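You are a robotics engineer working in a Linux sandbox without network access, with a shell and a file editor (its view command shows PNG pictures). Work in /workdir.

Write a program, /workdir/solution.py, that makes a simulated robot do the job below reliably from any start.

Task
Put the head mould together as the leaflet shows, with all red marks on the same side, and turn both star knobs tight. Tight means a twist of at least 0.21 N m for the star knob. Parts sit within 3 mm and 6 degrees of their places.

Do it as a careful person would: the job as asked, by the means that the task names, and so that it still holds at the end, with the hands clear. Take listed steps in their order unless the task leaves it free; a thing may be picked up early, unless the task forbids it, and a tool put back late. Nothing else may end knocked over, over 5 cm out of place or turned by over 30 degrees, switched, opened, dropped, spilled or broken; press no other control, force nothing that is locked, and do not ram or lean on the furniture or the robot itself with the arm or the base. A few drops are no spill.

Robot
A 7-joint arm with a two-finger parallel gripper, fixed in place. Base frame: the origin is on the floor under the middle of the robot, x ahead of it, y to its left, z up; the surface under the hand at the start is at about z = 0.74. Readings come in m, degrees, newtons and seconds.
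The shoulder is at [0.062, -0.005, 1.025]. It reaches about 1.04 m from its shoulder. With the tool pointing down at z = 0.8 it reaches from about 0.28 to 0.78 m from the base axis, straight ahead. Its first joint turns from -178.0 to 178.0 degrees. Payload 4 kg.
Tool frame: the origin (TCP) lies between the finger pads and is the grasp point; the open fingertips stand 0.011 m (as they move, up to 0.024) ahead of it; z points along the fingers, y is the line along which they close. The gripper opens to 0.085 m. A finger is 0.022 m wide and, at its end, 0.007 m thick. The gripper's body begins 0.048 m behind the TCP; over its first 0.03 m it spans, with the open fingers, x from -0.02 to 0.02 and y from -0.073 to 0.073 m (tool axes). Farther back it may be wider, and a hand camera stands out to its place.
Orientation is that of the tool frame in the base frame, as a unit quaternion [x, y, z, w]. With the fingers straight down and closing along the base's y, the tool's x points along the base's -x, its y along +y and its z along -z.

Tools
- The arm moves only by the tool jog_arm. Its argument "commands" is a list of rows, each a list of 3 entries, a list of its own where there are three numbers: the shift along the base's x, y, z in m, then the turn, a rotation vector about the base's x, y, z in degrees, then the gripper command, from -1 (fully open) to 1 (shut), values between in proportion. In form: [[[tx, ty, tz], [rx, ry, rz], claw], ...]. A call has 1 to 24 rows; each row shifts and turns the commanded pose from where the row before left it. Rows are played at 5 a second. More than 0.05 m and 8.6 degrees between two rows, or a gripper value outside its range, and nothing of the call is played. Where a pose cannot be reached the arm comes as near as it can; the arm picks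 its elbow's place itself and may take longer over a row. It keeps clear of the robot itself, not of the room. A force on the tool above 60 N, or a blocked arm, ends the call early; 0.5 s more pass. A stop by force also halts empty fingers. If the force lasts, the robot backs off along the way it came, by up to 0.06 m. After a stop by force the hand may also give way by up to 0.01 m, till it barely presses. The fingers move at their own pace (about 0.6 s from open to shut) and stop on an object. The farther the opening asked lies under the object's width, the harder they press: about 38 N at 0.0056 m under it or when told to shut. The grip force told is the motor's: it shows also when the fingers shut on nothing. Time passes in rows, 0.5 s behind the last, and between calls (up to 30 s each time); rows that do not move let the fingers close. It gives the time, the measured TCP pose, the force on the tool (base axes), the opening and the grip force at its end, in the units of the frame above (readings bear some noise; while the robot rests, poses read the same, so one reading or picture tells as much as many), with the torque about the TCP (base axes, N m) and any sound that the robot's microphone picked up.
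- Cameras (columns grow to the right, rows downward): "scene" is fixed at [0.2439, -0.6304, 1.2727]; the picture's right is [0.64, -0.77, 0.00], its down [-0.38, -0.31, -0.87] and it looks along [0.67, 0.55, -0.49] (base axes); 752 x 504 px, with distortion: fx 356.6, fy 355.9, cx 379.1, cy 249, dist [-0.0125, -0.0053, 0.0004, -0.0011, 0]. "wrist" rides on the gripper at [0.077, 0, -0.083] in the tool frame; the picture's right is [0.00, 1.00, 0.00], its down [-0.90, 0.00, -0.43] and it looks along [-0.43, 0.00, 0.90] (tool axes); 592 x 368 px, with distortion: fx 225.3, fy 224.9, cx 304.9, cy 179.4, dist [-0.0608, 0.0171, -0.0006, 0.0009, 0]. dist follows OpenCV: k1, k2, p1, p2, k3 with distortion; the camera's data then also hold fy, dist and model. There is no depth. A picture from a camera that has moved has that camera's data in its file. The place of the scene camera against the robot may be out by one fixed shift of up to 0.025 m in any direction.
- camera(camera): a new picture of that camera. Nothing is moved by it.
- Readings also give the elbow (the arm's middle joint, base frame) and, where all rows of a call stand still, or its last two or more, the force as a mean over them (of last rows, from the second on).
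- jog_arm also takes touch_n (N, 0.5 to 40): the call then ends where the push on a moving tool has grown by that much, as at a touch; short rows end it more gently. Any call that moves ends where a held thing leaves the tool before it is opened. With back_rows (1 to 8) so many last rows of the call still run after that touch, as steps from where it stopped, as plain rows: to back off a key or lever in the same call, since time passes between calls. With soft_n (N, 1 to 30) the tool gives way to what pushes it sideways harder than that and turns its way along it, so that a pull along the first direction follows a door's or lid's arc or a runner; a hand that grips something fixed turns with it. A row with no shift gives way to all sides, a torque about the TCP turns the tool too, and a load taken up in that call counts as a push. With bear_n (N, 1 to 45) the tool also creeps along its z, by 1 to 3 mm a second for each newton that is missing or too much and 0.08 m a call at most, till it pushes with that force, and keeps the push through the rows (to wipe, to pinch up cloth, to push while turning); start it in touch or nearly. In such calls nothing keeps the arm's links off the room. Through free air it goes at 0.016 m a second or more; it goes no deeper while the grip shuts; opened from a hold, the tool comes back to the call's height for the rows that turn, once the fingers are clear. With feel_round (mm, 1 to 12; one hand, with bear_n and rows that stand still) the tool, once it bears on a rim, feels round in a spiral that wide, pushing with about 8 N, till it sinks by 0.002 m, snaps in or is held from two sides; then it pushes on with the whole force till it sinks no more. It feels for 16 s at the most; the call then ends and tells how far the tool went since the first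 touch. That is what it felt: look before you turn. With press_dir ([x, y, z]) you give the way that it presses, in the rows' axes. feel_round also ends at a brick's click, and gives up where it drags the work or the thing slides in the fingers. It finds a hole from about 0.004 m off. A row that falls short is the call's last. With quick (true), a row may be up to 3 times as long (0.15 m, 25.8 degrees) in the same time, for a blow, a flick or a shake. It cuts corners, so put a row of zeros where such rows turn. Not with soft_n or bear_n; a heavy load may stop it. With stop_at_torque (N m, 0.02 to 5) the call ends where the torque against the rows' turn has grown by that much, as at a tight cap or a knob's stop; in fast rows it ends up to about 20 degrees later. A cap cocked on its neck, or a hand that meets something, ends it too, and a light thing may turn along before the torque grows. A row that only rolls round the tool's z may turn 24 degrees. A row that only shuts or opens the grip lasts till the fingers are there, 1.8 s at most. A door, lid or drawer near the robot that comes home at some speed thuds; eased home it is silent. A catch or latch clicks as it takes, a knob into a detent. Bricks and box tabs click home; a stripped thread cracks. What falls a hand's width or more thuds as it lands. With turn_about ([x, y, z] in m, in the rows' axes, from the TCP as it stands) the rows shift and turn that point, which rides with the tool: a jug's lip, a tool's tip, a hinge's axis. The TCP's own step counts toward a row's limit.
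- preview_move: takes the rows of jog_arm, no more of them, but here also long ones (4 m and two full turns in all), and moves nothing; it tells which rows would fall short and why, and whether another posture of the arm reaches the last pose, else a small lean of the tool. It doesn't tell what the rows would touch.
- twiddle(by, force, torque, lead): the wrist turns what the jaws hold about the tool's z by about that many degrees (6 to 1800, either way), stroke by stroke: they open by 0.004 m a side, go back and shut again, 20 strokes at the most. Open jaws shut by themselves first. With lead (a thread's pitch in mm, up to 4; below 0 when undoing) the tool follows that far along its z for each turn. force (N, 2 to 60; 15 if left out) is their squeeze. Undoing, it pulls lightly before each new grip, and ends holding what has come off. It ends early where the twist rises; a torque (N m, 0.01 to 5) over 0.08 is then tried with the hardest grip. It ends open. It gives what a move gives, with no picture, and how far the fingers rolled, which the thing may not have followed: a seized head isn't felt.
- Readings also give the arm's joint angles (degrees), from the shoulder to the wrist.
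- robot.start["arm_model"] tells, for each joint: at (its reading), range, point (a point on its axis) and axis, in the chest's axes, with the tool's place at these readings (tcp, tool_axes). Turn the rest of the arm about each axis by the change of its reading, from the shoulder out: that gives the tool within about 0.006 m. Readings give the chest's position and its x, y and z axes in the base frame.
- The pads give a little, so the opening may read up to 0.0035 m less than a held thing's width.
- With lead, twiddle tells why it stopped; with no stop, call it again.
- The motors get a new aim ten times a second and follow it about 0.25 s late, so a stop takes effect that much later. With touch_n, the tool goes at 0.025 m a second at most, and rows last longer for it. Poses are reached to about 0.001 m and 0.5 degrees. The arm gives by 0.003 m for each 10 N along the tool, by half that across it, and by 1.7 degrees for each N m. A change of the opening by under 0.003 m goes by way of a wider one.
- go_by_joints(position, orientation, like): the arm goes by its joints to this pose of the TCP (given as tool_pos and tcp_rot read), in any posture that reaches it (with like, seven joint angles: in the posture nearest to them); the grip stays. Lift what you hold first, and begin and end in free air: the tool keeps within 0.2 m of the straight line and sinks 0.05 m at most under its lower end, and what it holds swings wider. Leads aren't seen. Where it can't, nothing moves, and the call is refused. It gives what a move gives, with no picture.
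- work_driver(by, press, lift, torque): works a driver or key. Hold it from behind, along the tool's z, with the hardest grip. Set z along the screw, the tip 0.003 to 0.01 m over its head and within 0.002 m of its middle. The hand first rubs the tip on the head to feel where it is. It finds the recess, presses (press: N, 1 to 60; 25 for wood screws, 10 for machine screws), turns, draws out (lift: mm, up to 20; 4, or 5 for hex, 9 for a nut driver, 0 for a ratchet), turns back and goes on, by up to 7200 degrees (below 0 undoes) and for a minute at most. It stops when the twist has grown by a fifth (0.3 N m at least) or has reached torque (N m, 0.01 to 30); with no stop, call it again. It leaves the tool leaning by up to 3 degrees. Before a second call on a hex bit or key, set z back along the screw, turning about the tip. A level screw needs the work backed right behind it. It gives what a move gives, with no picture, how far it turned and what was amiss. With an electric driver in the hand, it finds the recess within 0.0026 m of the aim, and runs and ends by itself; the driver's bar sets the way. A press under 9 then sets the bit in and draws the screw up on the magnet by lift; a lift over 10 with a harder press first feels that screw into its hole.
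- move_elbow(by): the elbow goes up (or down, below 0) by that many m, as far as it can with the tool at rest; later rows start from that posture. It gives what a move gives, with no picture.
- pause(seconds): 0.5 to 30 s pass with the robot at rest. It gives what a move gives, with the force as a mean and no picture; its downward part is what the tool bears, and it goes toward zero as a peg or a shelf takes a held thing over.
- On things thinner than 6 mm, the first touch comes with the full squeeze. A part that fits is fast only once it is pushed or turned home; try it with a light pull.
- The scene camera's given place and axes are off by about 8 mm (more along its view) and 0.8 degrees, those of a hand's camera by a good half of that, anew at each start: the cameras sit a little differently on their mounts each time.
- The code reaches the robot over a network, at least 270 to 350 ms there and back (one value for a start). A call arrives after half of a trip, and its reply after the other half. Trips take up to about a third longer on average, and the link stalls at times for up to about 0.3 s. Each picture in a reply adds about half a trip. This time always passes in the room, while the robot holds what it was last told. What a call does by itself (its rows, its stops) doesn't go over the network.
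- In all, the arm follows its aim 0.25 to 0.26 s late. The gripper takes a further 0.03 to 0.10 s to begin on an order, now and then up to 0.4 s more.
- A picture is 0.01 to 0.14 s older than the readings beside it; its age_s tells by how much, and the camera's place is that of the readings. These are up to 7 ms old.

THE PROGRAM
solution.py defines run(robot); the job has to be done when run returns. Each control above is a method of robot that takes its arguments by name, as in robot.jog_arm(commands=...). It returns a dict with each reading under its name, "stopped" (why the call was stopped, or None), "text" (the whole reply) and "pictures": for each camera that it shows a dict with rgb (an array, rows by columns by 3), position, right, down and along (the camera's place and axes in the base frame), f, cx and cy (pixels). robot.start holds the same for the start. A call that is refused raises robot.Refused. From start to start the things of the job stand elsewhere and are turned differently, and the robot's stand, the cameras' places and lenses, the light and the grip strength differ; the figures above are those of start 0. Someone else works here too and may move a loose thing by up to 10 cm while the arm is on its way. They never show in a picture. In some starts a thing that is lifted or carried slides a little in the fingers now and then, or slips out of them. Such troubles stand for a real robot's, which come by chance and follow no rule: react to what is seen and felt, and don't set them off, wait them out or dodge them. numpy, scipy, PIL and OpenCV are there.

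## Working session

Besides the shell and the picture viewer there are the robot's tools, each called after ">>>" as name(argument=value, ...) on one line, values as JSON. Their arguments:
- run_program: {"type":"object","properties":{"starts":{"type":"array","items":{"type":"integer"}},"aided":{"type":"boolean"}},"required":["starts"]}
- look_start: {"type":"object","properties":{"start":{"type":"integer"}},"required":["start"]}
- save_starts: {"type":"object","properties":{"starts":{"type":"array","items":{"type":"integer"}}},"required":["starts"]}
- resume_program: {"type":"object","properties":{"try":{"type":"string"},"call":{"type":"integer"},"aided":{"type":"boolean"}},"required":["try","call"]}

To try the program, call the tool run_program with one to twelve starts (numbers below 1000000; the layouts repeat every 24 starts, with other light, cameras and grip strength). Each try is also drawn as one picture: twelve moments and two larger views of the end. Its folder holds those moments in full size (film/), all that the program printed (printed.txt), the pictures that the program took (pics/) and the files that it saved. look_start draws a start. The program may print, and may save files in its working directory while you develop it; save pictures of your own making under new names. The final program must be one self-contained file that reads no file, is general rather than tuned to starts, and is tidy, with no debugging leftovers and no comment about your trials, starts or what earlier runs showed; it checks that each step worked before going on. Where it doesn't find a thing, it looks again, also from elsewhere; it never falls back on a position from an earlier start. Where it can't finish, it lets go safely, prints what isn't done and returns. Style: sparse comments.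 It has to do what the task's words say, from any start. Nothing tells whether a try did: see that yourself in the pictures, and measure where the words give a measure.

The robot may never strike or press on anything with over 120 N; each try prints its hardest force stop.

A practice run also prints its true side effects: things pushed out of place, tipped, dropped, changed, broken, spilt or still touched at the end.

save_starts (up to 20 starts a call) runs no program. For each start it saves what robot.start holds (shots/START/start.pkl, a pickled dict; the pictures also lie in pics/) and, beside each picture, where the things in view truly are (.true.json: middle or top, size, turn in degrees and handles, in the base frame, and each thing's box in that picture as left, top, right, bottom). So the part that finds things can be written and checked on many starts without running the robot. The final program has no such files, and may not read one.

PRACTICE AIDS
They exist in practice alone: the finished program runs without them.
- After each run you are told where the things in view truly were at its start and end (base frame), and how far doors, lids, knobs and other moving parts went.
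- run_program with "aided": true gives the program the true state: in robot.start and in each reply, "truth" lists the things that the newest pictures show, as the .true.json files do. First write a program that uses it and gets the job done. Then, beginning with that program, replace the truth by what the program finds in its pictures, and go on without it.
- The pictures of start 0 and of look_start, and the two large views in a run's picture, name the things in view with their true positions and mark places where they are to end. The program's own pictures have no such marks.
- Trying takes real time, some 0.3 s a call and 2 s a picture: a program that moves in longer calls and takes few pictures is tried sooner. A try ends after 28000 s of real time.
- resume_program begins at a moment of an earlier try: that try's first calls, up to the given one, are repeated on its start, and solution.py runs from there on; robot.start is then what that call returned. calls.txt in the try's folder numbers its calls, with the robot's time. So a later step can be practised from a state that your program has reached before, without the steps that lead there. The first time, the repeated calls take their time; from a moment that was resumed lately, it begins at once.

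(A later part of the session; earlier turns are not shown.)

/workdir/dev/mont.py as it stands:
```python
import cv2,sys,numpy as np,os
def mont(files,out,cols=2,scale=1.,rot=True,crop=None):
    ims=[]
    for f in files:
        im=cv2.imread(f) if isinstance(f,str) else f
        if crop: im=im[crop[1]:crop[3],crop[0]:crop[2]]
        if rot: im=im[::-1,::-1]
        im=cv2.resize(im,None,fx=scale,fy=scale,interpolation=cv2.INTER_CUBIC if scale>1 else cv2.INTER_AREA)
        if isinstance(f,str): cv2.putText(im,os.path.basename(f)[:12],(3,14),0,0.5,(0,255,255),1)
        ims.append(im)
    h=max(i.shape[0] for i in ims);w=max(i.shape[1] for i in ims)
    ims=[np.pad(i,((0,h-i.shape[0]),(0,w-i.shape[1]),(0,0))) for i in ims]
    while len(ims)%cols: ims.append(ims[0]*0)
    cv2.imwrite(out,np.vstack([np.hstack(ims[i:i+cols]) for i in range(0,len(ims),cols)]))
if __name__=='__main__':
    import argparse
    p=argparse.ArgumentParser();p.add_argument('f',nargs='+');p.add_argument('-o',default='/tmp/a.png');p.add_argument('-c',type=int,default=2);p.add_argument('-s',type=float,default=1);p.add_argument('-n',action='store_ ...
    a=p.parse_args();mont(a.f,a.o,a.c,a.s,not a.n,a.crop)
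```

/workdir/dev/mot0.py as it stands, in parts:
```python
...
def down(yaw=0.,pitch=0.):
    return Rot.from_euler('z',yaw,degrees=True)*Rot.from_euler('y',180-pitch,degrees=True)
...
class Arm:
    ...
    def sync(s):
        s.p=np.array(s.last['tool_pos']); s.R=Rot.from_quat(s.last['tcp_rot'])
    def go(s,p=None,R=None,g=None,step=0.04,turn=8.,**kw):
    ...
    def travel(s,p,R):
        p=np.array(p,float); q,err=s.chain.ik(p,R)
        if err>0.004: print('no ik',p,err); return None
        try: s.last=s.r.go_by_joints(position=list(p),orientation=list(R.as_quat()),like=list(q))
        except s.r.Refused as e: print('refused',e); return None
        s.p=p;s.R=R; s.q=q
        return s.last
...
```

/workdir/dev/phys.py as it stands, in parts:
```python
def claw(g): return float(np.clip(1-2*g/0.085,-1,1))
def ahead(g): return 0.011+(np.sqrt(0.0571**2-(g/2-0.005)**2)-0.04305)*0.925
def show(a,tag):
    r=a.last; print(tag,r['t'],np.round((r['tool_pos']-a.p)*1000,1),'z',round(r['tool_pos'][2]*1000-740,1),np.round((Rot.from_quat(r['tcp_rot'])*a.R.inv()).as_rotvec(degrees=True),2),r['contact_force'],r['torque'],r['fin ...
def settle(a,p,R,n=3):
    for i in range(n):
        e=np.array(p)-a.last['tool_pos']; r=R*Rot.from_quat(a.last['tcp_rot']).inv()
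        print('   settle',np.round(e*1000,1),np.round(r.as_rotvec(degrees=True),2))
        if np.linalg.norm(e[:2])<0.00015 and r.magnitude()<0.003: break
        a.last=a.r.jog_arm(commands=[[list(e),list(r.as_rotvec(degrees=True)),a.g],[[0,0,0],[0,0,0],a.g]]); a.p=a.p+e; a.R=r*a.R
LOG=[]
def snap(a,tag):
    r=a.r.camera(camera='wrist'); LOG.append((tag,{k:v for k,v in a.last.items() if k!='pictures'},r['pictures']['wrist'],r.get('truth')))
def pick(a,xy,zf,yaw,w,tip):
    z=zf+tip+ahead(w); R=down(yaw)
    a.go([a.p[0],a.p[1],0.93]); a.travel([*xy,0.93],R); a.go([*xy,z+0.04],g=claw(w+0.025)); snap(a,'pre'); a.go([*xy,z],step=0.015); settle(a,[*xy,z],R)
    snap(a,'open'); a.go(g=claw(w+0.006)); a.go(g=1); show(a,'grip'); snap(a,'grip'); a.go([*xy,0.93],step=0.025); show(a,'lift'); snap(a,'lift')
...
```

View /tmp/a.png

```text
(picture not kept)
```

```bash
cd /workdir; head -7 runs/008_start8/printed.txt
```

```text
[[ 0.   0.   0.   0.8  0.9  0.9  0.9  1.7  1.7  0.9  0.9  0.9  0.9  0.9  0.9  0.9 -0.1 -0.3  0.  -0.5 -0.5 -1.6 -1.5 -1.6 -1.6 -1.6 -1.5 -1.6 -0.7 -0.7 -0.7 -0.7]
 [-0.1 -0.1 -0.1  0.   0.   0.   0.  -0.7 -0.6  0.1  0.   0.   0.   0.   0.   0.   0.5 -0.3  0.2 -0.7 -0.7  0.   0.   0.   0.   0.   0.   0.   0.  -0.1 -0.1 -0.1]
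 [-0.1  0.   0.  -0.1  0.4  0.3  0.3  0.2  0.2  0.3  0.4  0.3  0.3  0.3  0.3  0.3  0.3 -0.1  0.1  0.1  0.2 -0.1  0.  -0.1 -0.1 -0.1 -0.1 -0.1 -0.1  0.3  0.3  0.3]]
[[-0.7 -0.1 -0.1 -0.1  0.2  0.4  0.4  0.4  0.4  0.4  0.4 -0.1 -0.2 -0.2 -0.2  0.3  0.3  0.3  0.3 -0.5 -0.5 -0.5 -0.5  0.2  0.1 -0.3 -0.2 -0.2  0.2  0.2  0.2  0.2]
 [-0.1  1.   0.9  0.9  1.2  1.8  1.8  1.8  1.8  1.8  1.8  0.7  0.8  0.8  0.8 -0.6 -0.6 -0.6 -0.6 -1.4 -1.3 -1.3 -1.3 -2.9 -2.8 -1.3 -1.4 -1.4 -0.5 -0.6 -0.6 -0.6]
 [ 0.3  0.3  0.3  0.3  0.5  0.1  0.2  0.2  0.2  0.2  0.2  0.3  0.3  0.3  0.3  0.3  0.3  0.3  0.3  0.3  0.4  0.3  0.3  0.3  0.2  0.3  0.4  0.4  0.2  0.2  0.2  0.2]]
fast mean [ 0.32  0.15  0.19  0.01 -0.16  0.12] sd [0.25 0.25 0.29 0.12 0.14 0.07] later [ 0.25  0.25  0.12  0.05 -0.12  0.11] [0.31 0.19 0.25 0.16 0.15 0.1 ]
```

```bash
cd /workdir; python3 - <<'E'
s=open('dev/phys.py').read()
s=s[:s.index('def pick')]
s=s.replace("        print('   settle',np.round(e*1000,1),np.round(r.as_rotvec(degrees=True),2))\n","").replace("<0.00015 and r.magnitude()<0.003: break","<0.0004: break\n        e=e*0.5; r=Rot.identity()")
s=s.replace("and v})","and v and 'stopped in' not in k})")
s+='''
def pick(a,xy,zf,yaw,w,tip,pitch=0):
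    R=down(yaw,pitch); p=np.array([*xy,zf+tip+0.008])-R.apply([0,0,ahead(w)-0.008]); top=np.array([*p[:2],0.93])
    a.go([a.p[0],a.p[1],0.93]); a.travel(top,R); a.go(p+[0,0,0.04],g=claw(w+0.025)); snap(a,'pre'); a.go(p,step=0.015); settle(a,p,R)
    snap(a,'open'); a.go(g=claw(w+0.006)); a.go(g=1); show(a,'grip'); snap(a,'grip'); off=Rot.from_euler('z',-yaw,degrees=True).apply(a.last['tool_pos']-np.array([*xy,zf])); off[1]=0
    a.go(top,step=0.025); snap(a,'lift'); return off,pitch,w
def place(a,h,xy,zf,yaw,depth,release=True):
    off,pitch,w=h; R=down(yaw,pitch); p=np.array([*xy,zf])+Rot.from_euler('z',yaw,degrees=True).apply(off); top=np.array([*p[:2],0.93])
    a.travel(top,R); a.go(p+[0,0,depth+0.008],step=0.025); settle(a,p+[0,0,depth+0.008],R,4); snap(a,'over')
    a.go(a.p-[0,0,depth+0.012],step=0.003,touch_n=5); show(a,f'seat (want {p[2]*1000-740:.1f})'); snap(a,'seat')
    if not release: return
    a.go(g=claw(w+0.012)); a.go(top-[0,0,0.03],step=0.025); snap(a,'after')
by=-159.33; ex=np.array([np.cos(np.radians(by)),np.sin(np.radians(by))]); B=np.array([0.49067,0.04779])
def near(a):
    t=LOG[-1][3]; x=min(t,key=lambda x:np.linalg.norm(np.array(x['centre'])-a.last['tool_pos'])); print('  truth',x)
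'''
open('dev/phys0.py','w').write(s)
E
cat dev/mot0.py dev/phys0.py > solution.py; cat >> solution.py <<'E'
def run(robot):
    a=Arm(robot); a.g=claw(0.06)
    h=pick(a,(0.766,0.254),0.74,56,0.046,0.006,17); place(a,h,(0.38,0.2),0.74,90,0)
    h=pick(a,(0.38,0.2),0.74,90,0.046,0.005); place(a,h,B-0.033*ex,0.784,by,0.007); near(a)
    h=pick(a,(0.66514,0.03796),0.74,-85.23,0.048,0.0015); place(a,h,B,0.808,by,0.024); near(a)
    h=pick(a,(0.7794,0.04309),0.74,-30,0.020,0.038,12); place(a,h,B,0.783,by,0.036); near(a)
    h=pick(a,(0.63618,-0.34171),0.74,94.4,0.028,0.006); place(a,h,B+0.073*ex,0.818,-170,0.014,False); near(a)
    pickle.dump(LOG,open('log.pkl','wb'))
E
```

```text
(no output)
```

>>> resume_program(try="007_start8", call=140, aided=true)

```text
start 8: the program ran to its end; ended at 377 s after 102 calls; force stops 0; side effects: mould knob is still touched; picture: runs/009_start8/film.png
truly, at the start (base frame, m): mould base middle [0.491, 0.048, 0.785], turned -159.0 degrees; core pin middle [0.631, 0.154, 0.756], turned 85.0 degrees; lower mould block middle [0.58, 0.347, 0.76], turned -98.0 degrees; upper mould block middle [0.354, 0.256, 0.752], turned 155.0 degrees; core pin middle [0.575, -0.07, 0.756], turned -75.0 degrees; lower mould block middle [0.399, 0.164, 0.756], turned -1.0 degrees; upper mould block middle [0.766, 0.254, 0.752], turned 56.0 degrees; clamp plate middle [0.665, 0.038, 0.745], turned -85.0 degrees; sprue bush middle [0.779, 0.043, 0.763], turned 180.0 degrees; star knob middle [0.797, -0.226, 0.75], turned -164.0 degrees; star knob middle [0.636, -0.342, 0.75], turned 94.0 degrees; block tray middle [0.62, 0.305, 0.748], turned -90.0 degrees; pin tray middle [0.61, -0.2, 0.748], turned -90.0 degrees
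truly, at the end (base frame, m): mould base middle [0.491, 0.048, 0.785], turned -159.0 degrees; lower mould block middle [0.521, 0.059, 0.774], turned -159.0 degrees; upper mould block middle [0.46, 0.036, 0.796], turned -159.0 degrees; lower mould block middle [0.46, 0.036, 0.774], turned -159.0 degrees; upper mould block middle [0.521, 0.059, 0.796], turned -160.0 degrees; clamp plate middle [0.491, 0.048, 0.813], turned -159.0 degrees; sprue bush middle [0.49, 0.048, 0.805], turned 51.0 degrees; star knob middle [0.797, -0.226, 0.75], turned -164.0 degrees; star knob middle [0.422, 0.022, 0.835], turned -170.0 degrees; pin tray middle [0.61, -0.2, 0.748], turned -90.0 degrees; block tray middle [0.62, 0.305, 0.748], turned -90.0 degrees; drilled block middle [0.75, -0.11, 0.75], turned -90.0 degrees
 [-0.04, -0.01, 0.0] 0.046 34.1 {'stopped': "stopped in row 7: the force on the tool changed by as much as was asked; the commanded pose now lies on the row's line, as far along as the tool got"}
  truth {'name': 'upper mould block', 'centre': [0.521, 0.059, 0.796], 'size': [0.052, 0.046, 0.024], 'yaw': -160.0, 'tilt': 0, 'foot_top_z': [0.784, 0.808]}
grip 291.1 [ 0.2 -0.4  0.3] z 22.5 [ 0.08  0.08 -0.15] [-0.5, 0.6, -0.2] [-0.11, 0.06, 0.0] 0.048 33.9 {'mean force': [-0.25, -0.02, 0.39]}
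STOP stopped in row 13: the force on the tool changed by as much as was asked; the commanded pose now lies on the row's line, as far along as the tool got []
seat (want 90.5) 306.0 [0. 0. 0.] z 90.5 [0. 0. 0.] [0.1, 0.1, -1.7] [0.02, 0.02, 0.0] 0.048 33.4 {'stopped': "stopped in row 13: the force on the tool changed by as much as was asked; the commanded pose now lies on the row's line, as far along as the tool got"}
  truth {'name': 'clamp plate', 'centre': [0.491, 0.048, 0.813], 'size': [0.176, 0.048, 0.01], 'yaw': -159.0, 'tilt': 0, 'foot_top_z': [0.808, 0.818]}
grip 324.6 [-0.5  0.1  0.3] z 61.7 [ 0.23 -0.06 -0.03] [-0.7, -0.4, 0.5] [0.0, 0.02, -0.02] 0.0197 33.7 {'mean force': [-0.04, -0.05, 0.21]}
STOP stopped in row 17: the force on the tool changed by as much as was asked; the commanded pose now lies on the row's line, as far along as the tool got []
seat (want 104.7) 346.5 [0. 0. 0.] z 103.8 [0. 0. 0.] [-0.6, 0.5, 0.5] [-0.02, -0.03, -0.01] 0.0197 33.6 {'stopped': "stopped in row 17: the force on the tool changed by as much as was asked; the commanded pose now lies on the row's line, as far along as the tool got"}
  truth {'name': 'clamp plate', 'centre': [0.491, 0.048, 0.813], 'size': [0.176, 0.048, 0.01], 'yaw': -159.0, 'tilt': 0, 'foot_top_z': [0.808, 0.818]}
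grip 363.7 [ 0.2  0.6 -0.3] z 29.1 [ 0.16  0.01 -0.1 ] [-0.9, -0.7, -0.3] [0.02, -0.01, 0.0] 0.0279 33.5 {'mean force': [-0.06, 0.03, -0.35]}
STOP stopped in row 7: the force on the tool changed by as much as was asked; the commanded pose now lies on the row's line, as far along as the tool got []
seat (want 107.1) 376.8 [0. 0. 0.] z 114.3 [0. 0. 0.] [0.0, 0.4, 0.1] [0.09, 0.09, -0.01] 0.0279 33.2 {'stopped': "stopped in row 7: the force on the tool changed by as much as was asked; the commanded pose now lies on the row's line, as far along as the tool got"}
  truth {'name': 'star knob', 'centre': [0.422, 0.022, 0.835], 'size': [0.032, 0.028, 0.02], 'yaw': -170.0, 'tilt': 0, 'foot_top_z': [0.825, 0.845]}
```

```bash
cd /workdir; tail -3 runs/009_start8/calls.txt; cat dev/mot0.py dev/phys0.py > solution.py; cat >> solution.py <<'E'
def run(robot):
    a=Arm(robot); a.g=1
    for i in range(7):
        a.last=robot.twiddle(by=540,force=15,torque=0.3,lead=1.25); print(a.last['text']); a.sync(); snap(a,'tw'); near(a)
        if i>0 and 'twist' in a.last['text']: break
    pickle.dump(LOG,open('log.pkl','wb'))
E
```

```text
240 374.3 s camera
241 376.8 s jog_arm
242 377.1 s camera
```

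>>> resume_program(try="009_start8", call=242, aided=true)

```text
start 8: the program ran to its end; ended at 586 s after 10 calls; force stops 0; side effects: none; picture: runs/010_start8/film.png
truly, at the start (base frame, m): mould base middle [0.491, 0.048, 0.785], turned -159.0 degrees; core pin middle [0.631, 0.154, 0.756], turned 85.0 degrees; lower mould block middle [0.58, 0.347, 0.76], turned -98.0 degrees; upper mould block middle [0.354, 0.256, 0.752], turned 155.0 degrees; core pin middle [0.575, -0.07, 0.756], turned -75.0 degrees; lower mould block middle [0.399, 0.164, 0.756], turned -1.0 degrees; upper mould block middle [0.766, 0.254, 0.752], turned 56.0 degrees; clamp plate middle [0.665, 0.038, 0.745], turned -85.0 degrees; sprue bush middle [0.779, 0.043, 0.763], turned 180.0 degrees; star knob middle [0.797, -0.226, 0.75], turned -164.0 degrees; star knob middle [0.636, -0.342, 0.75], turned 94.0 degrees; block tray middle [0.62, 0.305, 0.748], turned -90.0 degrees; pin tray middle [0.61, -0.2, 0.748], turned -90.0 degrees
truly, at the end (base frame, m): mould base middle [0.49, 0.048, 0.785], turned -159.0 degrees; lower mould block middle [0.522, 0.06, 0.774], turned -159.0 degrees; upper mould block middle [0.46, 0.036, 0.796], turned -159.0 degrees; lower mould block middle [0.46, 0.036, 0.774], turned -159.0 degrees; upper mould block middle [0.522, 0.06, 0.796], turned -159.0 degrees; clamp plate middle [0.49, 0.048, 0.819], turned -159.0 degrees; sprue bush middle [0.49, 0.048, 0.811], turned 52.0 degrees; star knob middle [0.797, -0.226, 0.75], turned -164.0 degrees; star knob middle [0.422, 0.022, 0.827], turned 24.0 degrees; pin tray middle [0.61, -0.2, 0.748], turned -90.0 degrees; block tray middle [0.62, 0.305, 0.748], turned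 -90.0 degrees; drilled block middle [0.75, -0.11, 0.75], turned -90.0 degrees
833], 'size': [0.032, 0.028, 0.02], 'yaw': 10.0, 'tilt': 0, 'foot_top_z': [0.824, 0.843]}
t: 458.0
tool_pos: [0.4224, 0.0223, 0.8508]
tcp_rot: [-0.085, 0.996, 0.005, 0.001]
contact_force: [-1.0, -1.0, -0.1]
mean force: [-0.19, -0.25, 0.16]
torque: [-0.03, 0.01, -0.02]
finger_gap: 0.0422
finger_force: 0.1
joint angles: [39.8, 30.8, 51.5, 119.7, -34.9, 45.6, -136.8]
elbow: [0.235, 0.1354, 1.3834]
chest position: [-0.0, -0.0001, 1.0248]
chest axes: [[1.0, 0.0, 0.0], [0.0, 1.0, 0.0], [0.0, 0.0, 1.0]]
fingers rolled: 540.0
strokes: 4
  truth {'name': 'star knob', 'centre': [0.422, 0.022, 0.831], 'size': [0.032, 0.028, 0.02], 'yaw': -170.0, 'tilt': 0, 'foot_top_z': [0.822, 0.841]}
t: 503.8
tool_pos: [0.423, 0.0223, 0.8487]
tcp_rot: [-0.087, 0.996, 0.004, 0.0]
contact_force: [0.0, 0.2, 0.0]
mean force: [-0.2, 0.16, 0.05]
torque: [0.01, -0.01, -0.02]
finger_gap: 0.0419
finger_force: 0.1
joint angles: [40.8, 31.7, 53.0, 119.7, -36.4, 46.1, -135.2]
elbow: [0.2365, 0.1385, 1.38]
chest position: [-0.0, -0.0001, 1.0248]
chest axes: [[1.0, 0.0, 0.0], [0.0, 1.0, 0.0], [0.0, 0.0, 1.0]]
fingers rolled: 540.0
strokes: 4
  truth {'name': 'star knob', 'centre': [0.422, 0.022, 0.83], 'size': [0.032, 0.028, 0.02], 'yaw': 10.0, 'tilt': 0, 'foot_top_z': [0.82, 0.839]}
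t: 550.0
tool_pos: [0.4218, 0.022, 0.8476]
tcp_rot: [-0.089, 0.996, 0.006, 0.001]
contact_force: [0.3, 0.7, 0.0]
mean force: [-0.11, 0.14, -0.26]
torque: [-0.01, -0.02, 0.01]
finger_gap: 0.0422
finger_force: 0.1
joint angles: [40.1, 31.4, 52.2, 120.2, -36.4, 45.5, -134.8]
elbow: [0.2367, 0.136, 1.3774]
chest position: [-0.0, -0.0001, 1.0248]
chest axes: [[1.0, 0.0, 0.0], [0.0, 1.0, 0.0], [0.0, 0.0, 1.0]]
fingers rolled: 540.0
strokes: 4
  truth {'name': 'star knob', 'centre': [0.422, 0.022, 0.828], 'size': [0.032, 0.028, 0.02], 'yaw': -170.0, 'tilt': 0, 'foot_top_z': [0.818, 0.837]}
t: 585.6
tool_pos: [0.4221, 0.0222, 0.8475]
tcp_rot: [-0.677, 0.736, 0.007, 0.007]
contact_force: [-0.4, -0.4, 1.4]
mean force: [0.09, 0.32, 0.17]
torque: [0.04, -0.01, 0.0]
finger_gap: 0.0422
finger_force: 0.1
joint angles: [25.1, 26.0, 30.3, 119.7, -22.1, 39.5, -74.8]
elbow: [0.2321, 0.0741, 1.4]
chest position: [-0.0, -0.0001, 1.0248]
chest axes: [[1.0, 0.0, 0.0], [0.0, 1.0, 0.0], [0.0, 0.0, 1.0]]
fingers rolled: 109.0
strokes: 4
stopped: the twist at the wrist rose to the torque asked for
  truth {'name': 'star knob', 'centre': [0.422, 0.022, 0.827], 'size': [0.032, 0.028, 0.02], 'yaw': 24.0, 'tilt': 0, 'foot_top_z': [0.817, 0.837]}
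```

```bash
cd /workdir; grep -v "chest\|elbow" runs/010_start8/printed.txt
```

```text
t: 412.6
tool_pos: [0.4222, 0.0222, 0.8523]
tcp_rot: [-0.087, 0.996, 0.001, 0.0]
contact_force: [0.2, 1.1, 1.0]
mean force: [0.05, 0.0, 0.15]
torque: [-0.02, 0.0, -0.03]
finger_gap: 0.0419
finger_force: 0.0
joint angles: [41.0, 31.0, 52.8, 119.6, -34.9, 46.1, -136.7]
fingers rolled: 540.0
strokes: 4
  truth {'name': 'star knob', 'centre': [0.422, 0.022, 0.833], 'size': [0.032, 0.028, 0.02], 'yaw': 10.0, 'tilt': 0, 'foot_top_z': [0.824, 0.843]}
t: 458.0
tool_pos: [0.4224, 0.0223, 0.8508]
tcp_rot: [-0.085, 0.996, 0.005, 0.001]
contact_force: [-1.0, -1.0, -0.1]
mean force: [-0.19, -0.25, 0.16]
torque: [-0.03, 0.01, -0.02]
finger_gap: 0.0422
finger_force: 0.1
joint angles: [39.8, 30.8, 51.5, 119.7, -34.9, 45.6, -136.8]
fingers rolled: 540.0
strokes: 4
  truth {'name': 'star knob', 'centre': [0.422, 0.022, 0.831], 'size': [0.032, 0.028, 0.02], 'yaw': -170.0, 'tilt': 0, 'foot_top_z': [0.822, 0.841]}
t: 503.8
tool_pos: [0.423, 0.0223, 0.8487]
tcp_rot: [-0.087, 0.996, 0.004, 0.0]
contact_force: [0.0, 0.2, 0.0]
mean force: [-0.2, 0.16, 0.05]
torque: [0.01, -0.01, -0.02]
finger_gap: 0.0419
finger_force: 0.1
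joint angles: [40.8, 31.7, 53.0, 119.7, -36.4, 46.1, -135.2]
fingers rolled: 540.0
strokes: 4
  truth {'name': 'star knob', 'centre': [0.422, 0.022, 0.83], 'size': [0.032, 0.028, 0.02], 'yaw': 10.0, 'tilt': 0, 'foot_top_z': [0.82, 0.839]}
t: 550.0
tool_pos: [0.4218, 0.022, 0.8476]
tcp_rot: [-0.089, 0.996, 0.006, 0.001]
contact_force: [0.3, 0.7, 0.0]
mean force: [-0.11, 0.14, -0.26]
torque: [-0.01, -0.02, 0.01]
finger_gap: 0.0422
finger_force: 0.1
joint angles: [40.1, 31.4, 52.2, 120.2, -36.4, 45.5, -134.8]
fingers rolled: 540.0
strokes: 4
  truth {'name': 'star knob', 'centre': [0.422, 0.022, 0.828], 'size': [0.032, 0.028, 0.02], 'yaw': -170.0, 'tilt': 0, 'foot_top_z': [0.818, 0.837]}
t: 585.6
tool_pos: [0.4221, 0.0222, 0.8475]
tcp_rot: [-0.677, 0.736, 0.007, 0.007]
contact_force: [-0.4, -0.4, 1.4]
mean force: [0.09, 0.32, 0.17]
torque: [0.04, -0.01, 0.0]
finger_gap: 0.0422
finger_force: 0.1
joint angles: [25.1, 26.0, 30.3, 119.7, -22.1, 39.5, -74.8]
fingers rolled: 109.0
strokes: 4
stopped: the twist at the wrist rose to the torque asked for
  truth {'name': 'star knob', 'centre': [0.422, 0.022, 0.827], 'size': [0.032, 0.028, 0.02], 'yaw': 24.0, 'tilt': 0, 'foot_top_z': [0.817, 0.837]}
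```

```bash
cd /workdir; python3 -c "
import pickle,sys,numpy as np,cv2,glob
sys.path.insert(0,'dev')
from mont import mont
l=pickle.load(open('runs/010_start8/log.pkl','rb'))
for tag,r,p,t in l: print([x for x in t if 'plate' in x['name']])
k=pickle.load(open('runs/009_start8/log.pkl','rb'))
f=sorted(glob.glob('runs/010_start8/film/*'))[-1]; im=cv2.imread(f); print(im.shape)
ims=[k[i][2]['rgb'][::-1,::-1,::-1] for i in (16,18,23,25,30,32)]+[l[i][2]['rgb'][::-1,::-1,::-1] for i in (3,4)]+[cv2.resize(im[180:320,470:690],(592,368),interpolation=cv2.INTER_CUBIC)]
mont(ims,'/tmp/a.png',3,1,rot=False)
"
```

```text
[{'name': 'clamp plate', 'centre': [0.491, 0.048, 0.813], 'size': [0.176, 0.048, 0.01], 'yaw': -159.0, 'tilt': 0, 'foot_top_z': [0.808, 0.818]}]
[{'name': 'clamp plate', 'centre': [0.491, 0.048, 0.813], 'size': [0.176, 0.048, 0.01], 'yaw': -159.0, 'tilt': 0, 'foot_top_z': [0.808, 0.818]}]
[{'name': 'clamp plate', 'centre': [0.491, 0.048, 0.813], 'size': [0.176, 0.048, 0.01], 'yaw': -159.0, 'tilt': 0, 'foot_top_z': [0.808, 0.818]}]
[{'name': 'clamp plate', 'centre': [0.49, 0.048, 0.813], 'size': [0.176, 0.048, 0.01], 'yaw': -159.0, 'tilt': 0, 'foot_top_z': [0.808, 0.818]}]
[{'name': 'clamp plate', 'centre': [0.49, 0.048, 0.819], 'size': [0.176, 0.048, 0.01], 'yaw': -159.0, 'tilt': 6, 'foot_top_z': [0.805, 0.832]}]
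(400, 640, 3)
```

View /tmp/a.png

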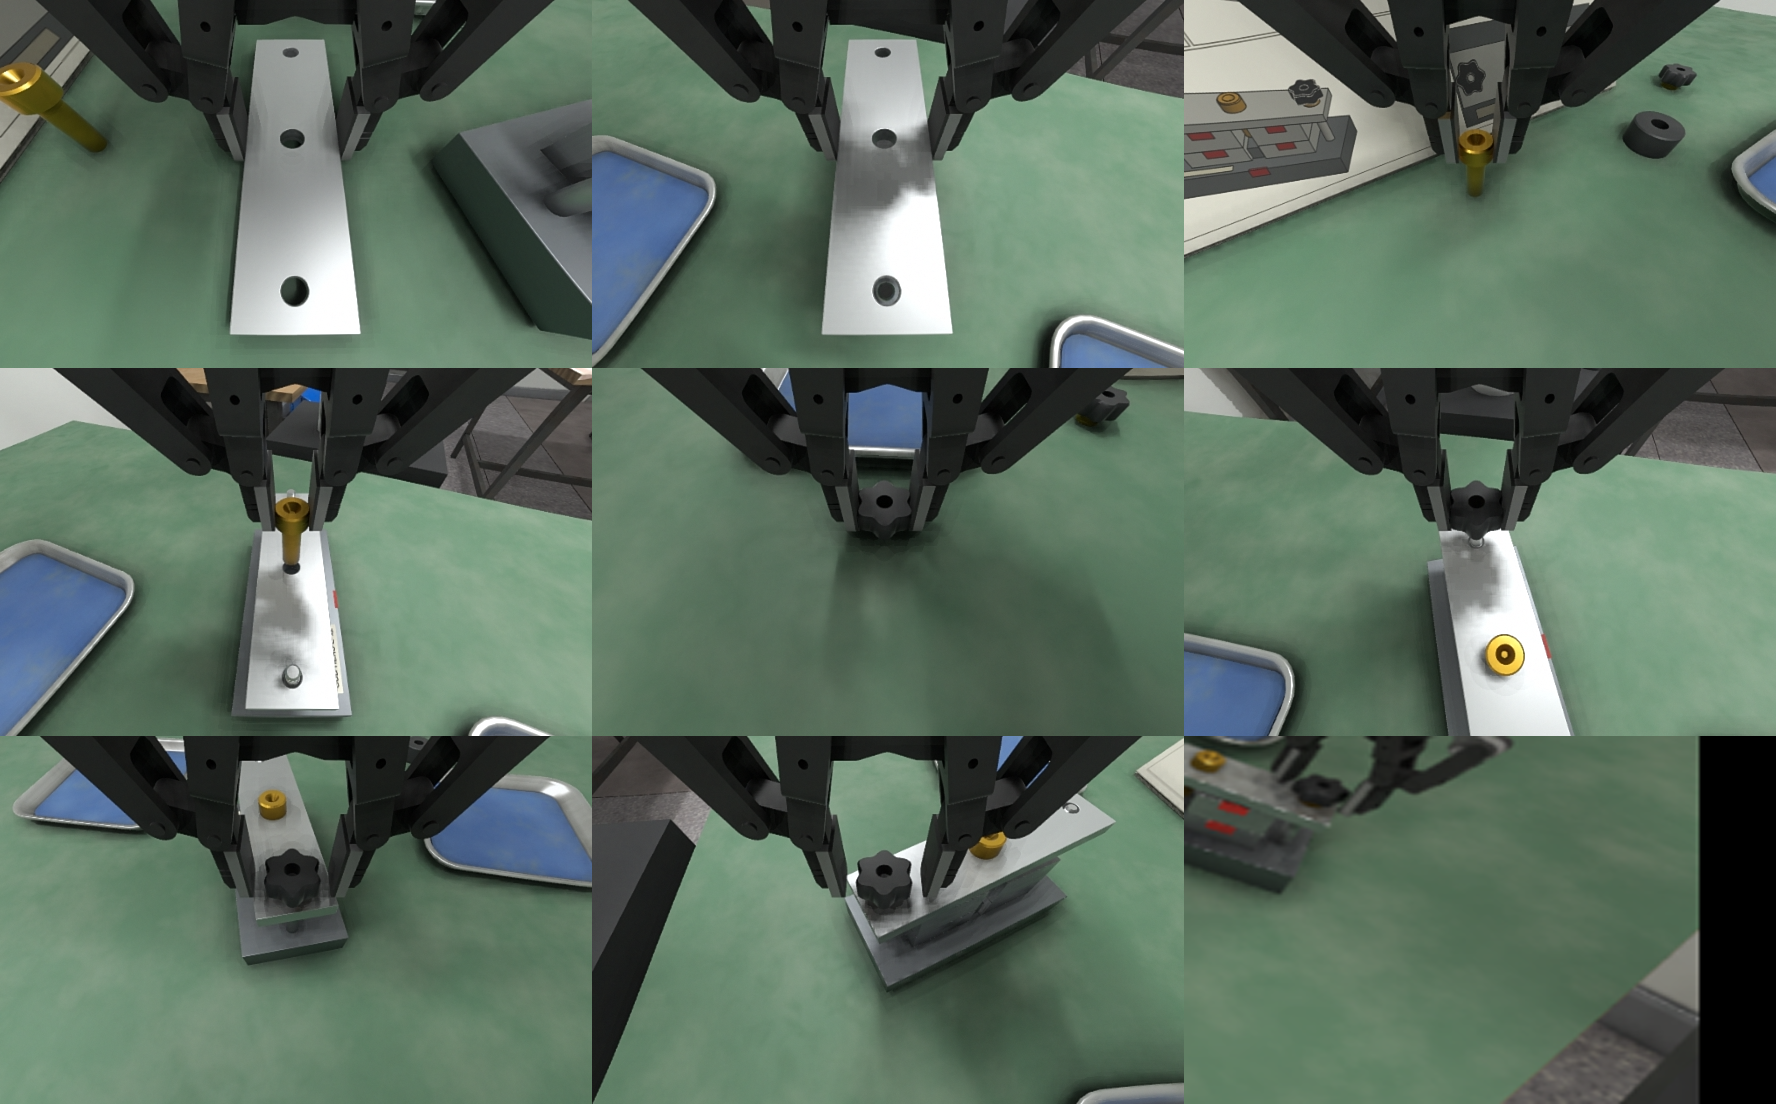

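```bash
cd /workdir; cat dev/mot0.py dev/phys0.py > solution.py; cat >> solution.py <<'E'
def tr(a,tag):
    print(tag,a.last['t'],[(x['name'][:5],x['centre'],x['yaw'],x['tilt']) for x in a.last['truth'] if x['centre'][2]>0.81 or 'base' in x['name']],round(time.time()-T0))
T0=time.time()
def run(robot):
    a=Arm(robot); a.g=1; snap(a,'x')
    for q in (1,-1):
        if q<0:
            h=pick(a,(0.797,-0.226),0.74,16,0.028,0.006,20); place(a,h,B-0.073*ex,0.818,90,0.014,False); near(a)
        a.go(g=claw(0.044)); a.go(a.p+[0,0,0.04]); tr(a,'released')
        xy=B+q*0.073*ex; z=0.825+0.007+ahead(0.028); y0=-50 if q>0 else -30
        a.travel([*xy,z+0.04],down(y0)); a.go([*xy,z]); settle(a,[*xy,z],down(y0)); snap(a,'x')
        if q>0:
            for k in range(8):
                a.go(g=claw(0.0255)); show(a,'shut')
                a.last=robot.jog_arm(commands=[[[0,0,-0.00125/15],[0,0,-24],a.g]]*10,stop_at_torque=0.15); show(a,'turn'); tr(a,'')
                a.go(g=claw(0.04))
                a.last=robot.jog_arm(commands=[[[0,0,0],[0,0,24],a.g]]*10); print(a.last['joint angles'])
        else:
            a.last=robot.twiddle(by=1800,force=15,torque=0.08,lead=1.25); show(a,'tw'); tr(a,'')
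            a.last=robot.twiddle(by=120,force=15,torque=0.08,lead=1.25); show(a,'tw'); tr(a,'')
        a.sync(); a.g=claw(0.042)
    pickle.dump(LOG,open('log.pkl','wb'))
E
```

```text
(no output)
```

>>> resume_program(try="009_start8", call=242, aided=true)

```text
start 8: the program crashed; ended at 505 s after 58 calls; force stops 0; side effects: none; picture: runs/011_start8/film.png
truly, at the start (base frame, m): mould base middle [0.491, 0.048, 0.785], turned -159.0 degrees; core pin middle [0.631, 0.154, 0.756], turned 85.0 degrees; lower mould block middle [0.58, 0.347, 0.76], turned -98.0 degrees; upper mould block middle [0.354, 0.256, 0.752], turned 155.0 degrees; core pin middle [0.575, -0.07, 0.756], turned -75.0 degrees; lower mould block middle [0.399, 0.164, 0.756], turned -1.0 degrees; upper mould block middle [0.766, 0.254, 0.752], turned 56.0 degrees; clamp plate middle [0.665, 0.038, 0.745], turned -85.0 degrees; sprue bush middle [0.779, 0.043, 0.763], turned 180.0 degrees; star knob middle [0.797, -0.226, 0.75], turned -164.0 degrees; star knob middle [0.636, -0.342, 0.75], turned 94.0 degrees; block tray middle [0.62, 0.305, 0.748], turned -90.0 degrees; pin tray middle [0.61, -0.2, 0.748], turned -90.0 degrees
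truly, at the end (base frame, m): mould base middle [0.49, 0.049, 0.785], turned -160.0 degrees; lower mould block middle [0.521, 0.06, 0.774], turned -160.0 degrees; upper mould block middle [0.459, 0.037, 0.796], turned -160.0 degrees; lower mould block middle [0.459, 0.037, 0.774], turned -160.0 degrees; upper mould block middle [0.522, 0.06, 0.796], turned -160.0 degrees; clamp plate middle [0.49, 0.049, 0.813], turned -160.0 degrees; sprue bush middle [0.49, 0.049, 0.805], turned 51.0 degrees; star knob middle [0.626, -0.261, 0.758], turned -34.0 degrees; star knob middle [0.421, 0.024, 0.829], turned 68.0 degrees; drilled block middle [0.75, -0.11, 0.75], turned -90.0 degrees; pin tray middle [0.61, -0.2, 0.748], turned -90.0 degrees; leaflet middle [0.919, 0.05, 0.873], turned -90.0 degrees
0.13, 0.09, 0.03] 0.0277 6.5 {}
 448.0 [('mould', [0.49, 0.049, 0.785], -160.0, 0), ('clamp', [0.49, 0.049, 0.813], -160.0, 0), ('star ', [0.421, 0.024, 0.83], -170.0, 0)] 118
[-43.0, 50.7, -76.1, 116.8, 57.2, 63.2, 69.3]
shut 454.6 [ 0.2 -0.1 -6. ] z 109.5 [ 0.05  0.1  -0.05] [0.6, 1.2, 0.8] [0.01, -0.01, 0.01] 0.0281 6.9 {'mean force': [0.5, 0.53, 0.26]}
turn 458.2 [-0.8  2.  -7.7] z 107.8 [-5.0000e-02 -4.3000e-01  1.1964e+02] [-6.0, 1.6, 0.6] [0.01, 0.08, 0.01] 0.0281 7.2 {}
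 458.2 [('mould', [0.49, 0.049, 0.785], -160.0, 0), ('clamp', [0.49, 0.049, 0.813], -160.0, 0), ('star ', [0.421, 0.024, 0.829], -50.0, 0)] 139
[-43.3, 50.8, -76.1, 116.9, 57.4, 62.7, 69.6]
shut 464.6 [ 0.1 -0.1 -6.7] z 108.8 [ 0.1  -0.05  0.1 ] [0.2, -0.1, -0.4] [0.05, -0.05, 0.04] 0.028 6.8 {'mean force': [0.32, 0.03, 0.13]}
turn 468.3 [-0.8  2.1 -8.9] z 106.6 [ -0.23  -0.5  119.64] [-7.0, 1.5, 0.3] [0.07, 0.1, 0.03] 0.028 6.5 {}
 468.3 [('mould', [0.49, 0.049, 0.785], -160.0, 0), ('clamp', [0.49, 0.049, 0.813], -160.0, 0), ('star ', [0.421, 0.024, 0.829], 70.0, 0)] 159
[-42.8, 50.8, -75.9, 117.0, 57.6, 62.9, 68.8]
grip 498.6 [ 0. -0.  0.] z 28.8 [ 0.02 -0.01 -0.23] [-0.3, 0.2, 0.3] [-0.02, -0.01, 0.01] 0.0281 33.9 {'mean force': [0.19, 0.17, 0.02]}
Traceback (most recent call last):
  File "solution.py", line 102, in run
    h=pick(a,(0.797,-0.226),0.74,16,0.028,0.006,20); place(a,h,B-0.073*ex,0.818,90,0.014,False); near(a)
                                                     ~~~~~^^^^^^^^^^^^^^^^^^^^^^^^^^^^^^^^^^^^^
  File "solution.py", line 88, in place
    a.travel(top,R); a.go(p+[0,0,depth+0.008],step=0.025); settle(a,p+[0,0,depth+0.008],R,4); snap(a,'over')
                                                           ~~~~~~^^^^^^^^^^^^^^^^^^^^^^^^^^^
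  File "solution.py", line 76, in settle
    a.last=a.r.jog_arm(commands=[[list(e),list(r.as_rotvec(degrees=True)),a.g],[[0,0,0],[0,0,0],a.g]]); a.p=a.p+e; a.R=r*a.R
           ~~~~~~~~~~~^^^^^^^^^^^^^^^^^^^^^^^^^^^^^^^^^^^^^^^^^^^^^^^^^^^^^^^^^^^^^^^^^^^^^^^^^^^^^^^^
Refused: row 1 steps farther than a row can; nothing moved
```

```bash
cd /workdir; cut -c1-250 runs/011_start8/printed.txt | head -36; tail -1 runs/011_start8/calls.txt
```

```text
released 380.0 [('mould', [0.49, 0.048, 0.785], -159.0, 0), ('clamp', [0.491, 0.048, 0.813], -159.0, 0), ('star ', [0.422, 0.022, 0.835], -170.0, 0)] 5
shut 393.9 [-0.2 -0.4 -0.1] z 115.4 [ 0.1  -0.05 -0.16] [-0.5, -0.3, 0.6] [-0.02, -0.02, -0.02] 0.0279 8.6 {'mean force': [-0.35, -0.56, 0.18]}
turn 398.1 [-0.3  0.2 -0.6] z 114.9 [ -0.24  -0.19 119.8 ] [-2.1, -1.5, 1.6] [0.06, 0.0, -0.04] 0.0279 8.0 {}
 398.1 [('mould', [0.49, 0.048, 0.785], -159.0, 0), ('clamp', [0.491, 0.048, 0.813], -159.0, 0), ('star ', [0.422, 0.022, 0.834], -50.0, 0)] 27
[-43.5, 50.3, -77.1, 116.8, 56.9, 63.6, 69.4]
shut 404.4 [-0.4 -0.  -1.2] z 114.3 [-0.05 -0.1  -0.05] [-0.1, 0.6, 0.2] [-0.06, 0.06, 0.06] 0.0279 6.7 {'mean force': [-0.09, -0.17, -0.23]}
turn 407.9 [-0.3  0.1 -1.2] z 114.3 [ -0.23  -0.5  119.64] [-3.2, -3.2, 1.4] [0.0, 0.02, -0.03] 0.0279 6.7 {}
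 407.9 [('mould', [0.49, 0.048, 0.785], -159.0, 0), ('clamp', [0.491, 0.048, 0.813], -159.0, 0), ('star ', [0.422, 0.022, 0.834], 70.0, 0)] 44
[-43.2, 50.4, -76.7, 116.5, 56.7, 63.7, 69.5]
shut 414.0 [-0.  -0.3 -2.3] z 113.2 [-0.05 -0.1   0.1 ] [-0.8, -1.1, 0.1] [0.0, 0.05, 0.02] 0.0282 6.4 {'mean force': [-0.7, -0.74, 0.17]}
turn 417.5 [-0.2  0.6 -2.2] z 113.3 [ -0.3   -0.32 119.48] [-2.6, -3.3, 1.5] [-0.04, 0.05, 0.04] 0.0282 7.4 {}
 417.5 [('mould', [0.49, 0.048, 0.785], -159.0, 0), ('clamp', [0.491, 0.048, 0.813], -159.0, 0), ('star ', [0.422, 0.023, 0.833], -170.0, 0)] 59
[-43.4, 50.5, -76.7, 117.1, 57.3, 63.1, 69.1]
shut 424.1 [ 0.1 -0.4 -3.3] z 112.2 [ 0.06 -0.15 -0.05] [-1.6, -1.8, 0.9] [-0.04, 0.05, 0.0] 0.028 6.4 {'mean force': [-0.71, -0.89, 0.34]}
turn 427.6 [-1.1  1.2 -4.8] z 110.7 [ -0.12  -0.25 119.64] [-4.6, -1.8, 0.0] [0.0, 0.04, -0.07] 0.028 6.2 {}
 427.6 [('mould', [0.49, 0.049, 0.785], -160.0, 0), ('clamp', [0.49, 0.049, 0.813], -160.0, 0), ('star ', [0.421, 0.024, 0.832], -50.0, 0)] 77
[-43.4, 50.3, -76.3, 117.0, 57.1, 62.9, 69.4]
shut 434.2 [ 0.1 -0.  -3.7] z 111.8 [ 0.01 -0.26 -0.05] [0.6, -0.3, -0.2] [0.0, 0.02, 0.04] 0.0283 6.8 {'mean force': [-0.04, 0.22, 0.2]}
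turn 437.9 [-0.7  2.1 -4.8] z 110.7 [-1.1000e-01 -5.6000e-01  1.1964e+02] [-5.9, 0.8, 0.6] [0.1, 0.1, 0.03] 0.0283 7.1 {}
 437.9 [('mould', [0.49, 0.049, 0.785], -160.0, 0), ('clamp', [0.49, 0.049, 0.813], -160.0, 0), ('star ', [0.421, 0.024, 0.831], 70.0, 0)] 98
[-43.0, 50.4, -76.2, 116.8, 57.2, 63.0, 69.4]
shut 444.5 [ 0.2 -0.1 -4.9] z 110.6 [-0.15 -0.06  0.2 ] [0.2, 0.5, 0.3] [0.0, 0.03, 0.03] 0.0277 6.4 {'mean force': [0.2, -0.07, -0.1]}
turn 448.0 [-0.7  2.1 -6.7] z 108.8 [  0.26  -0.43 119.48] [-7.0, 2.6, 0.4] [0.13, 0.09, 0.03] 0.0277 6.5 {}
 448.0 [('mould', [0.49, 0.049, 0.785], -160.0, 0), ('clamp', [0.49, 0.049, 0.813], -160.0, 0), ('star ', [0.421, 0.024, 0.83], -170.0, 0)] 118
[-43.0, 50.7, -76.1, 116.8, 57.2, 63.2, 69.3]
shut 454.6 [ 0.2 -0.1 -6. ] z 109.5 [ 0.05  0.1  -0.05] [0.6, 1.2, 0.8] [0.01, -0.01, 0.01] 0.0281 6.9 {'mean force': [0.5, 0.53, 0.26]}
turn 458.2 [-0.8  2.  -7.7] z 107.8 [-5.0000e-02 -4.3000e-01  1.1964e+02] [-6.0, 1.6, 0.6] [0.01, 0.08, 0.01] 0.0281 7.2 {}
 458.2 [('mould', [0.49, 0.049, 0.785], -160.0, 0), ('clamp', [0.49, 0.049, 0.813], -160.0, 0), ('star ', [0.421, 0.024, 0.829], -50.0, 0)] 139
[-43.3, 50.8, -76.1, 116.9, 57.4, 62.7, 69.6]
shut 464.6 [ 0.1 -0.1 -6.7] z 108.8 [ 0.1  -0.05  0.1 ] [0.2, -0.1, -0.4] [0.05, -0.05, 0.04] 0.028 6.8 {'mean force': [0.32, 0.03, 0.13]}
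turn 468.3 [-0.8  2.1 -8.9] z 106.6 [ -0.23  -0.5  119.64] [-7.0, 1.5, 0.3] [0.07, 0.1, 0.03] 0.028 6.5 {}
 468.3 [('mould', [0.49, 0.049, 0.785], -160.0, 0), ('clamp', [0.49, 0.049, 0.813], -160.0, 0), ('star ', [0.421, 0.024, 0.829], 70.0, 0)] 159
[-42.8, 50.8, -75.9, 117.0, 57.6, 62.9, 68.8]
grip 498.6 [ 0. -0.  0.] z 28.8 [ 0.02 -0.01 -0.23] [-0.3, 0.2, 0.3] [-0.02, -0.01, 0.01] 0.0281 33.9 {'mean force': [0.19, 0.17, 0.02]}
Traceback (most recent call last):
299 504.4 s jog_arm
```

```bash
cd /workdir; tail -8 runs/011_start8/calls.txt; cat > dev/hand.py <<'E'
import pickle,numpy as np,cv2,itertools,sys
sys.path.insert(0,'/workdir/dev')
from mont import mont
from scipy.spatial.transform import Rotation as Rot
def ahead(g): return 11+(np.sqrt(57.1**2-(g/2-5)**2)-43.05)*0.925
def boxes(g):
    t=ahead(g);h=g/2;B=[]
    for s in (-1,1):
        for x,y0,y1,z0,z1 in ((11,h,h+7.5,t-8,t),(11,h,h+13,t-38,t-8),(14,h,h+24,t-46,t-38),(18,h,h+39,t-72,t-46)):
            B.append((-x,x,s*y0,s*y1,z0,z1))
    B+=[(-20,20,-73,73,-100,-48),(-38,38,-42,42,-150,-76),(-47,47,-47,47,-300,-135),(62,104,-21,21,-112,-76),(-66,-38,-18,18,-140,-95)]
    return B
out=[]
for s in (1,3,8,9,7,6):
    d=pickle.load(open(f'/workdir/shots/{s}/start.pkl','rb'));p=d['pictures']['scene'];R=Rot.from_quat(d['tcp_rot']).as_matrix()
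    def pr(X):
        W=np.array(X)/1000@R.T+d['tool_pos']-p['position'];c=W@np.array([p['right'],p['down'],p['along']]).T
        return cv2.projectPoints(c,np.zeros(3),np.zeros(3),np.array([[p['f'],0,p['cx']],[0,p['fy'],p['cy']],[0,0,1]]),np.array(p['dist']))[0][:,0]
    k=4;im=cv2.resize(((p['rgb'][...,::-1]/255.)**0.6*255).astype(np.uint8),None,fx=k,fy=k,interpolation=cv2.INTER_CUBIC);U=[]
    for b in boxes(85):
        C=list(itertools.product(b[:2],b[2:4],b[4:]));u=(pr(C)*k).astype(int)
        if b[4]>-200:U.append(u)
        for i in range(8):
            for j in (1,2,4):
                if not i&j: cv2.line(im,tuple(u[i]),tuple(u[i|j]),(255,0,255),1)
    U=np.vstack(U);lo=np.maximum(U.min(0)-60,0);hi=U.max(0)+40;im=im[lo[1]:hi[1],lo[0]:hi[0]];q=560/max(im.shape);out.append(cv2.resize(im,None,fx=q,fy=q,interpolation=cv2.INTER_AREA))
mont(out,'/tmp/a.png',3,rot=False)
E
python3 dev/hand.py
```

```text
292 495.9 s camera
293 497.3 s jog_arm
294 498.6 s jog_arm
295 498.9 s camera
296 501.5 s jog_arm
297 501.8 s camera
298 503.0 s go_by_joints
299 504.4 s jog_armTraceback (most recent call last):
  File "/workdir/dev/hand.py", line 25, in <module>
    if not i&j: cv2.line(im,tuple(u[i]),tuple(u[i|j]),(255,0,255),1)
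                ~~~~~~~~^^^^^^^^^^^^^^^^^^^^^^^^^^^^^^^^^^^^^^^^^^^^
cv2.error: OpenCV(4.12.0) :-1: error: (-5:Bad argument) in function 'line'
> Overload resolution failed:
>  - Can't parse 'pt1'. Sequence item with index 0 has a wrong type
>  - Can't parse 'pt1'. Sequence item with index 0 has a wrong type
```

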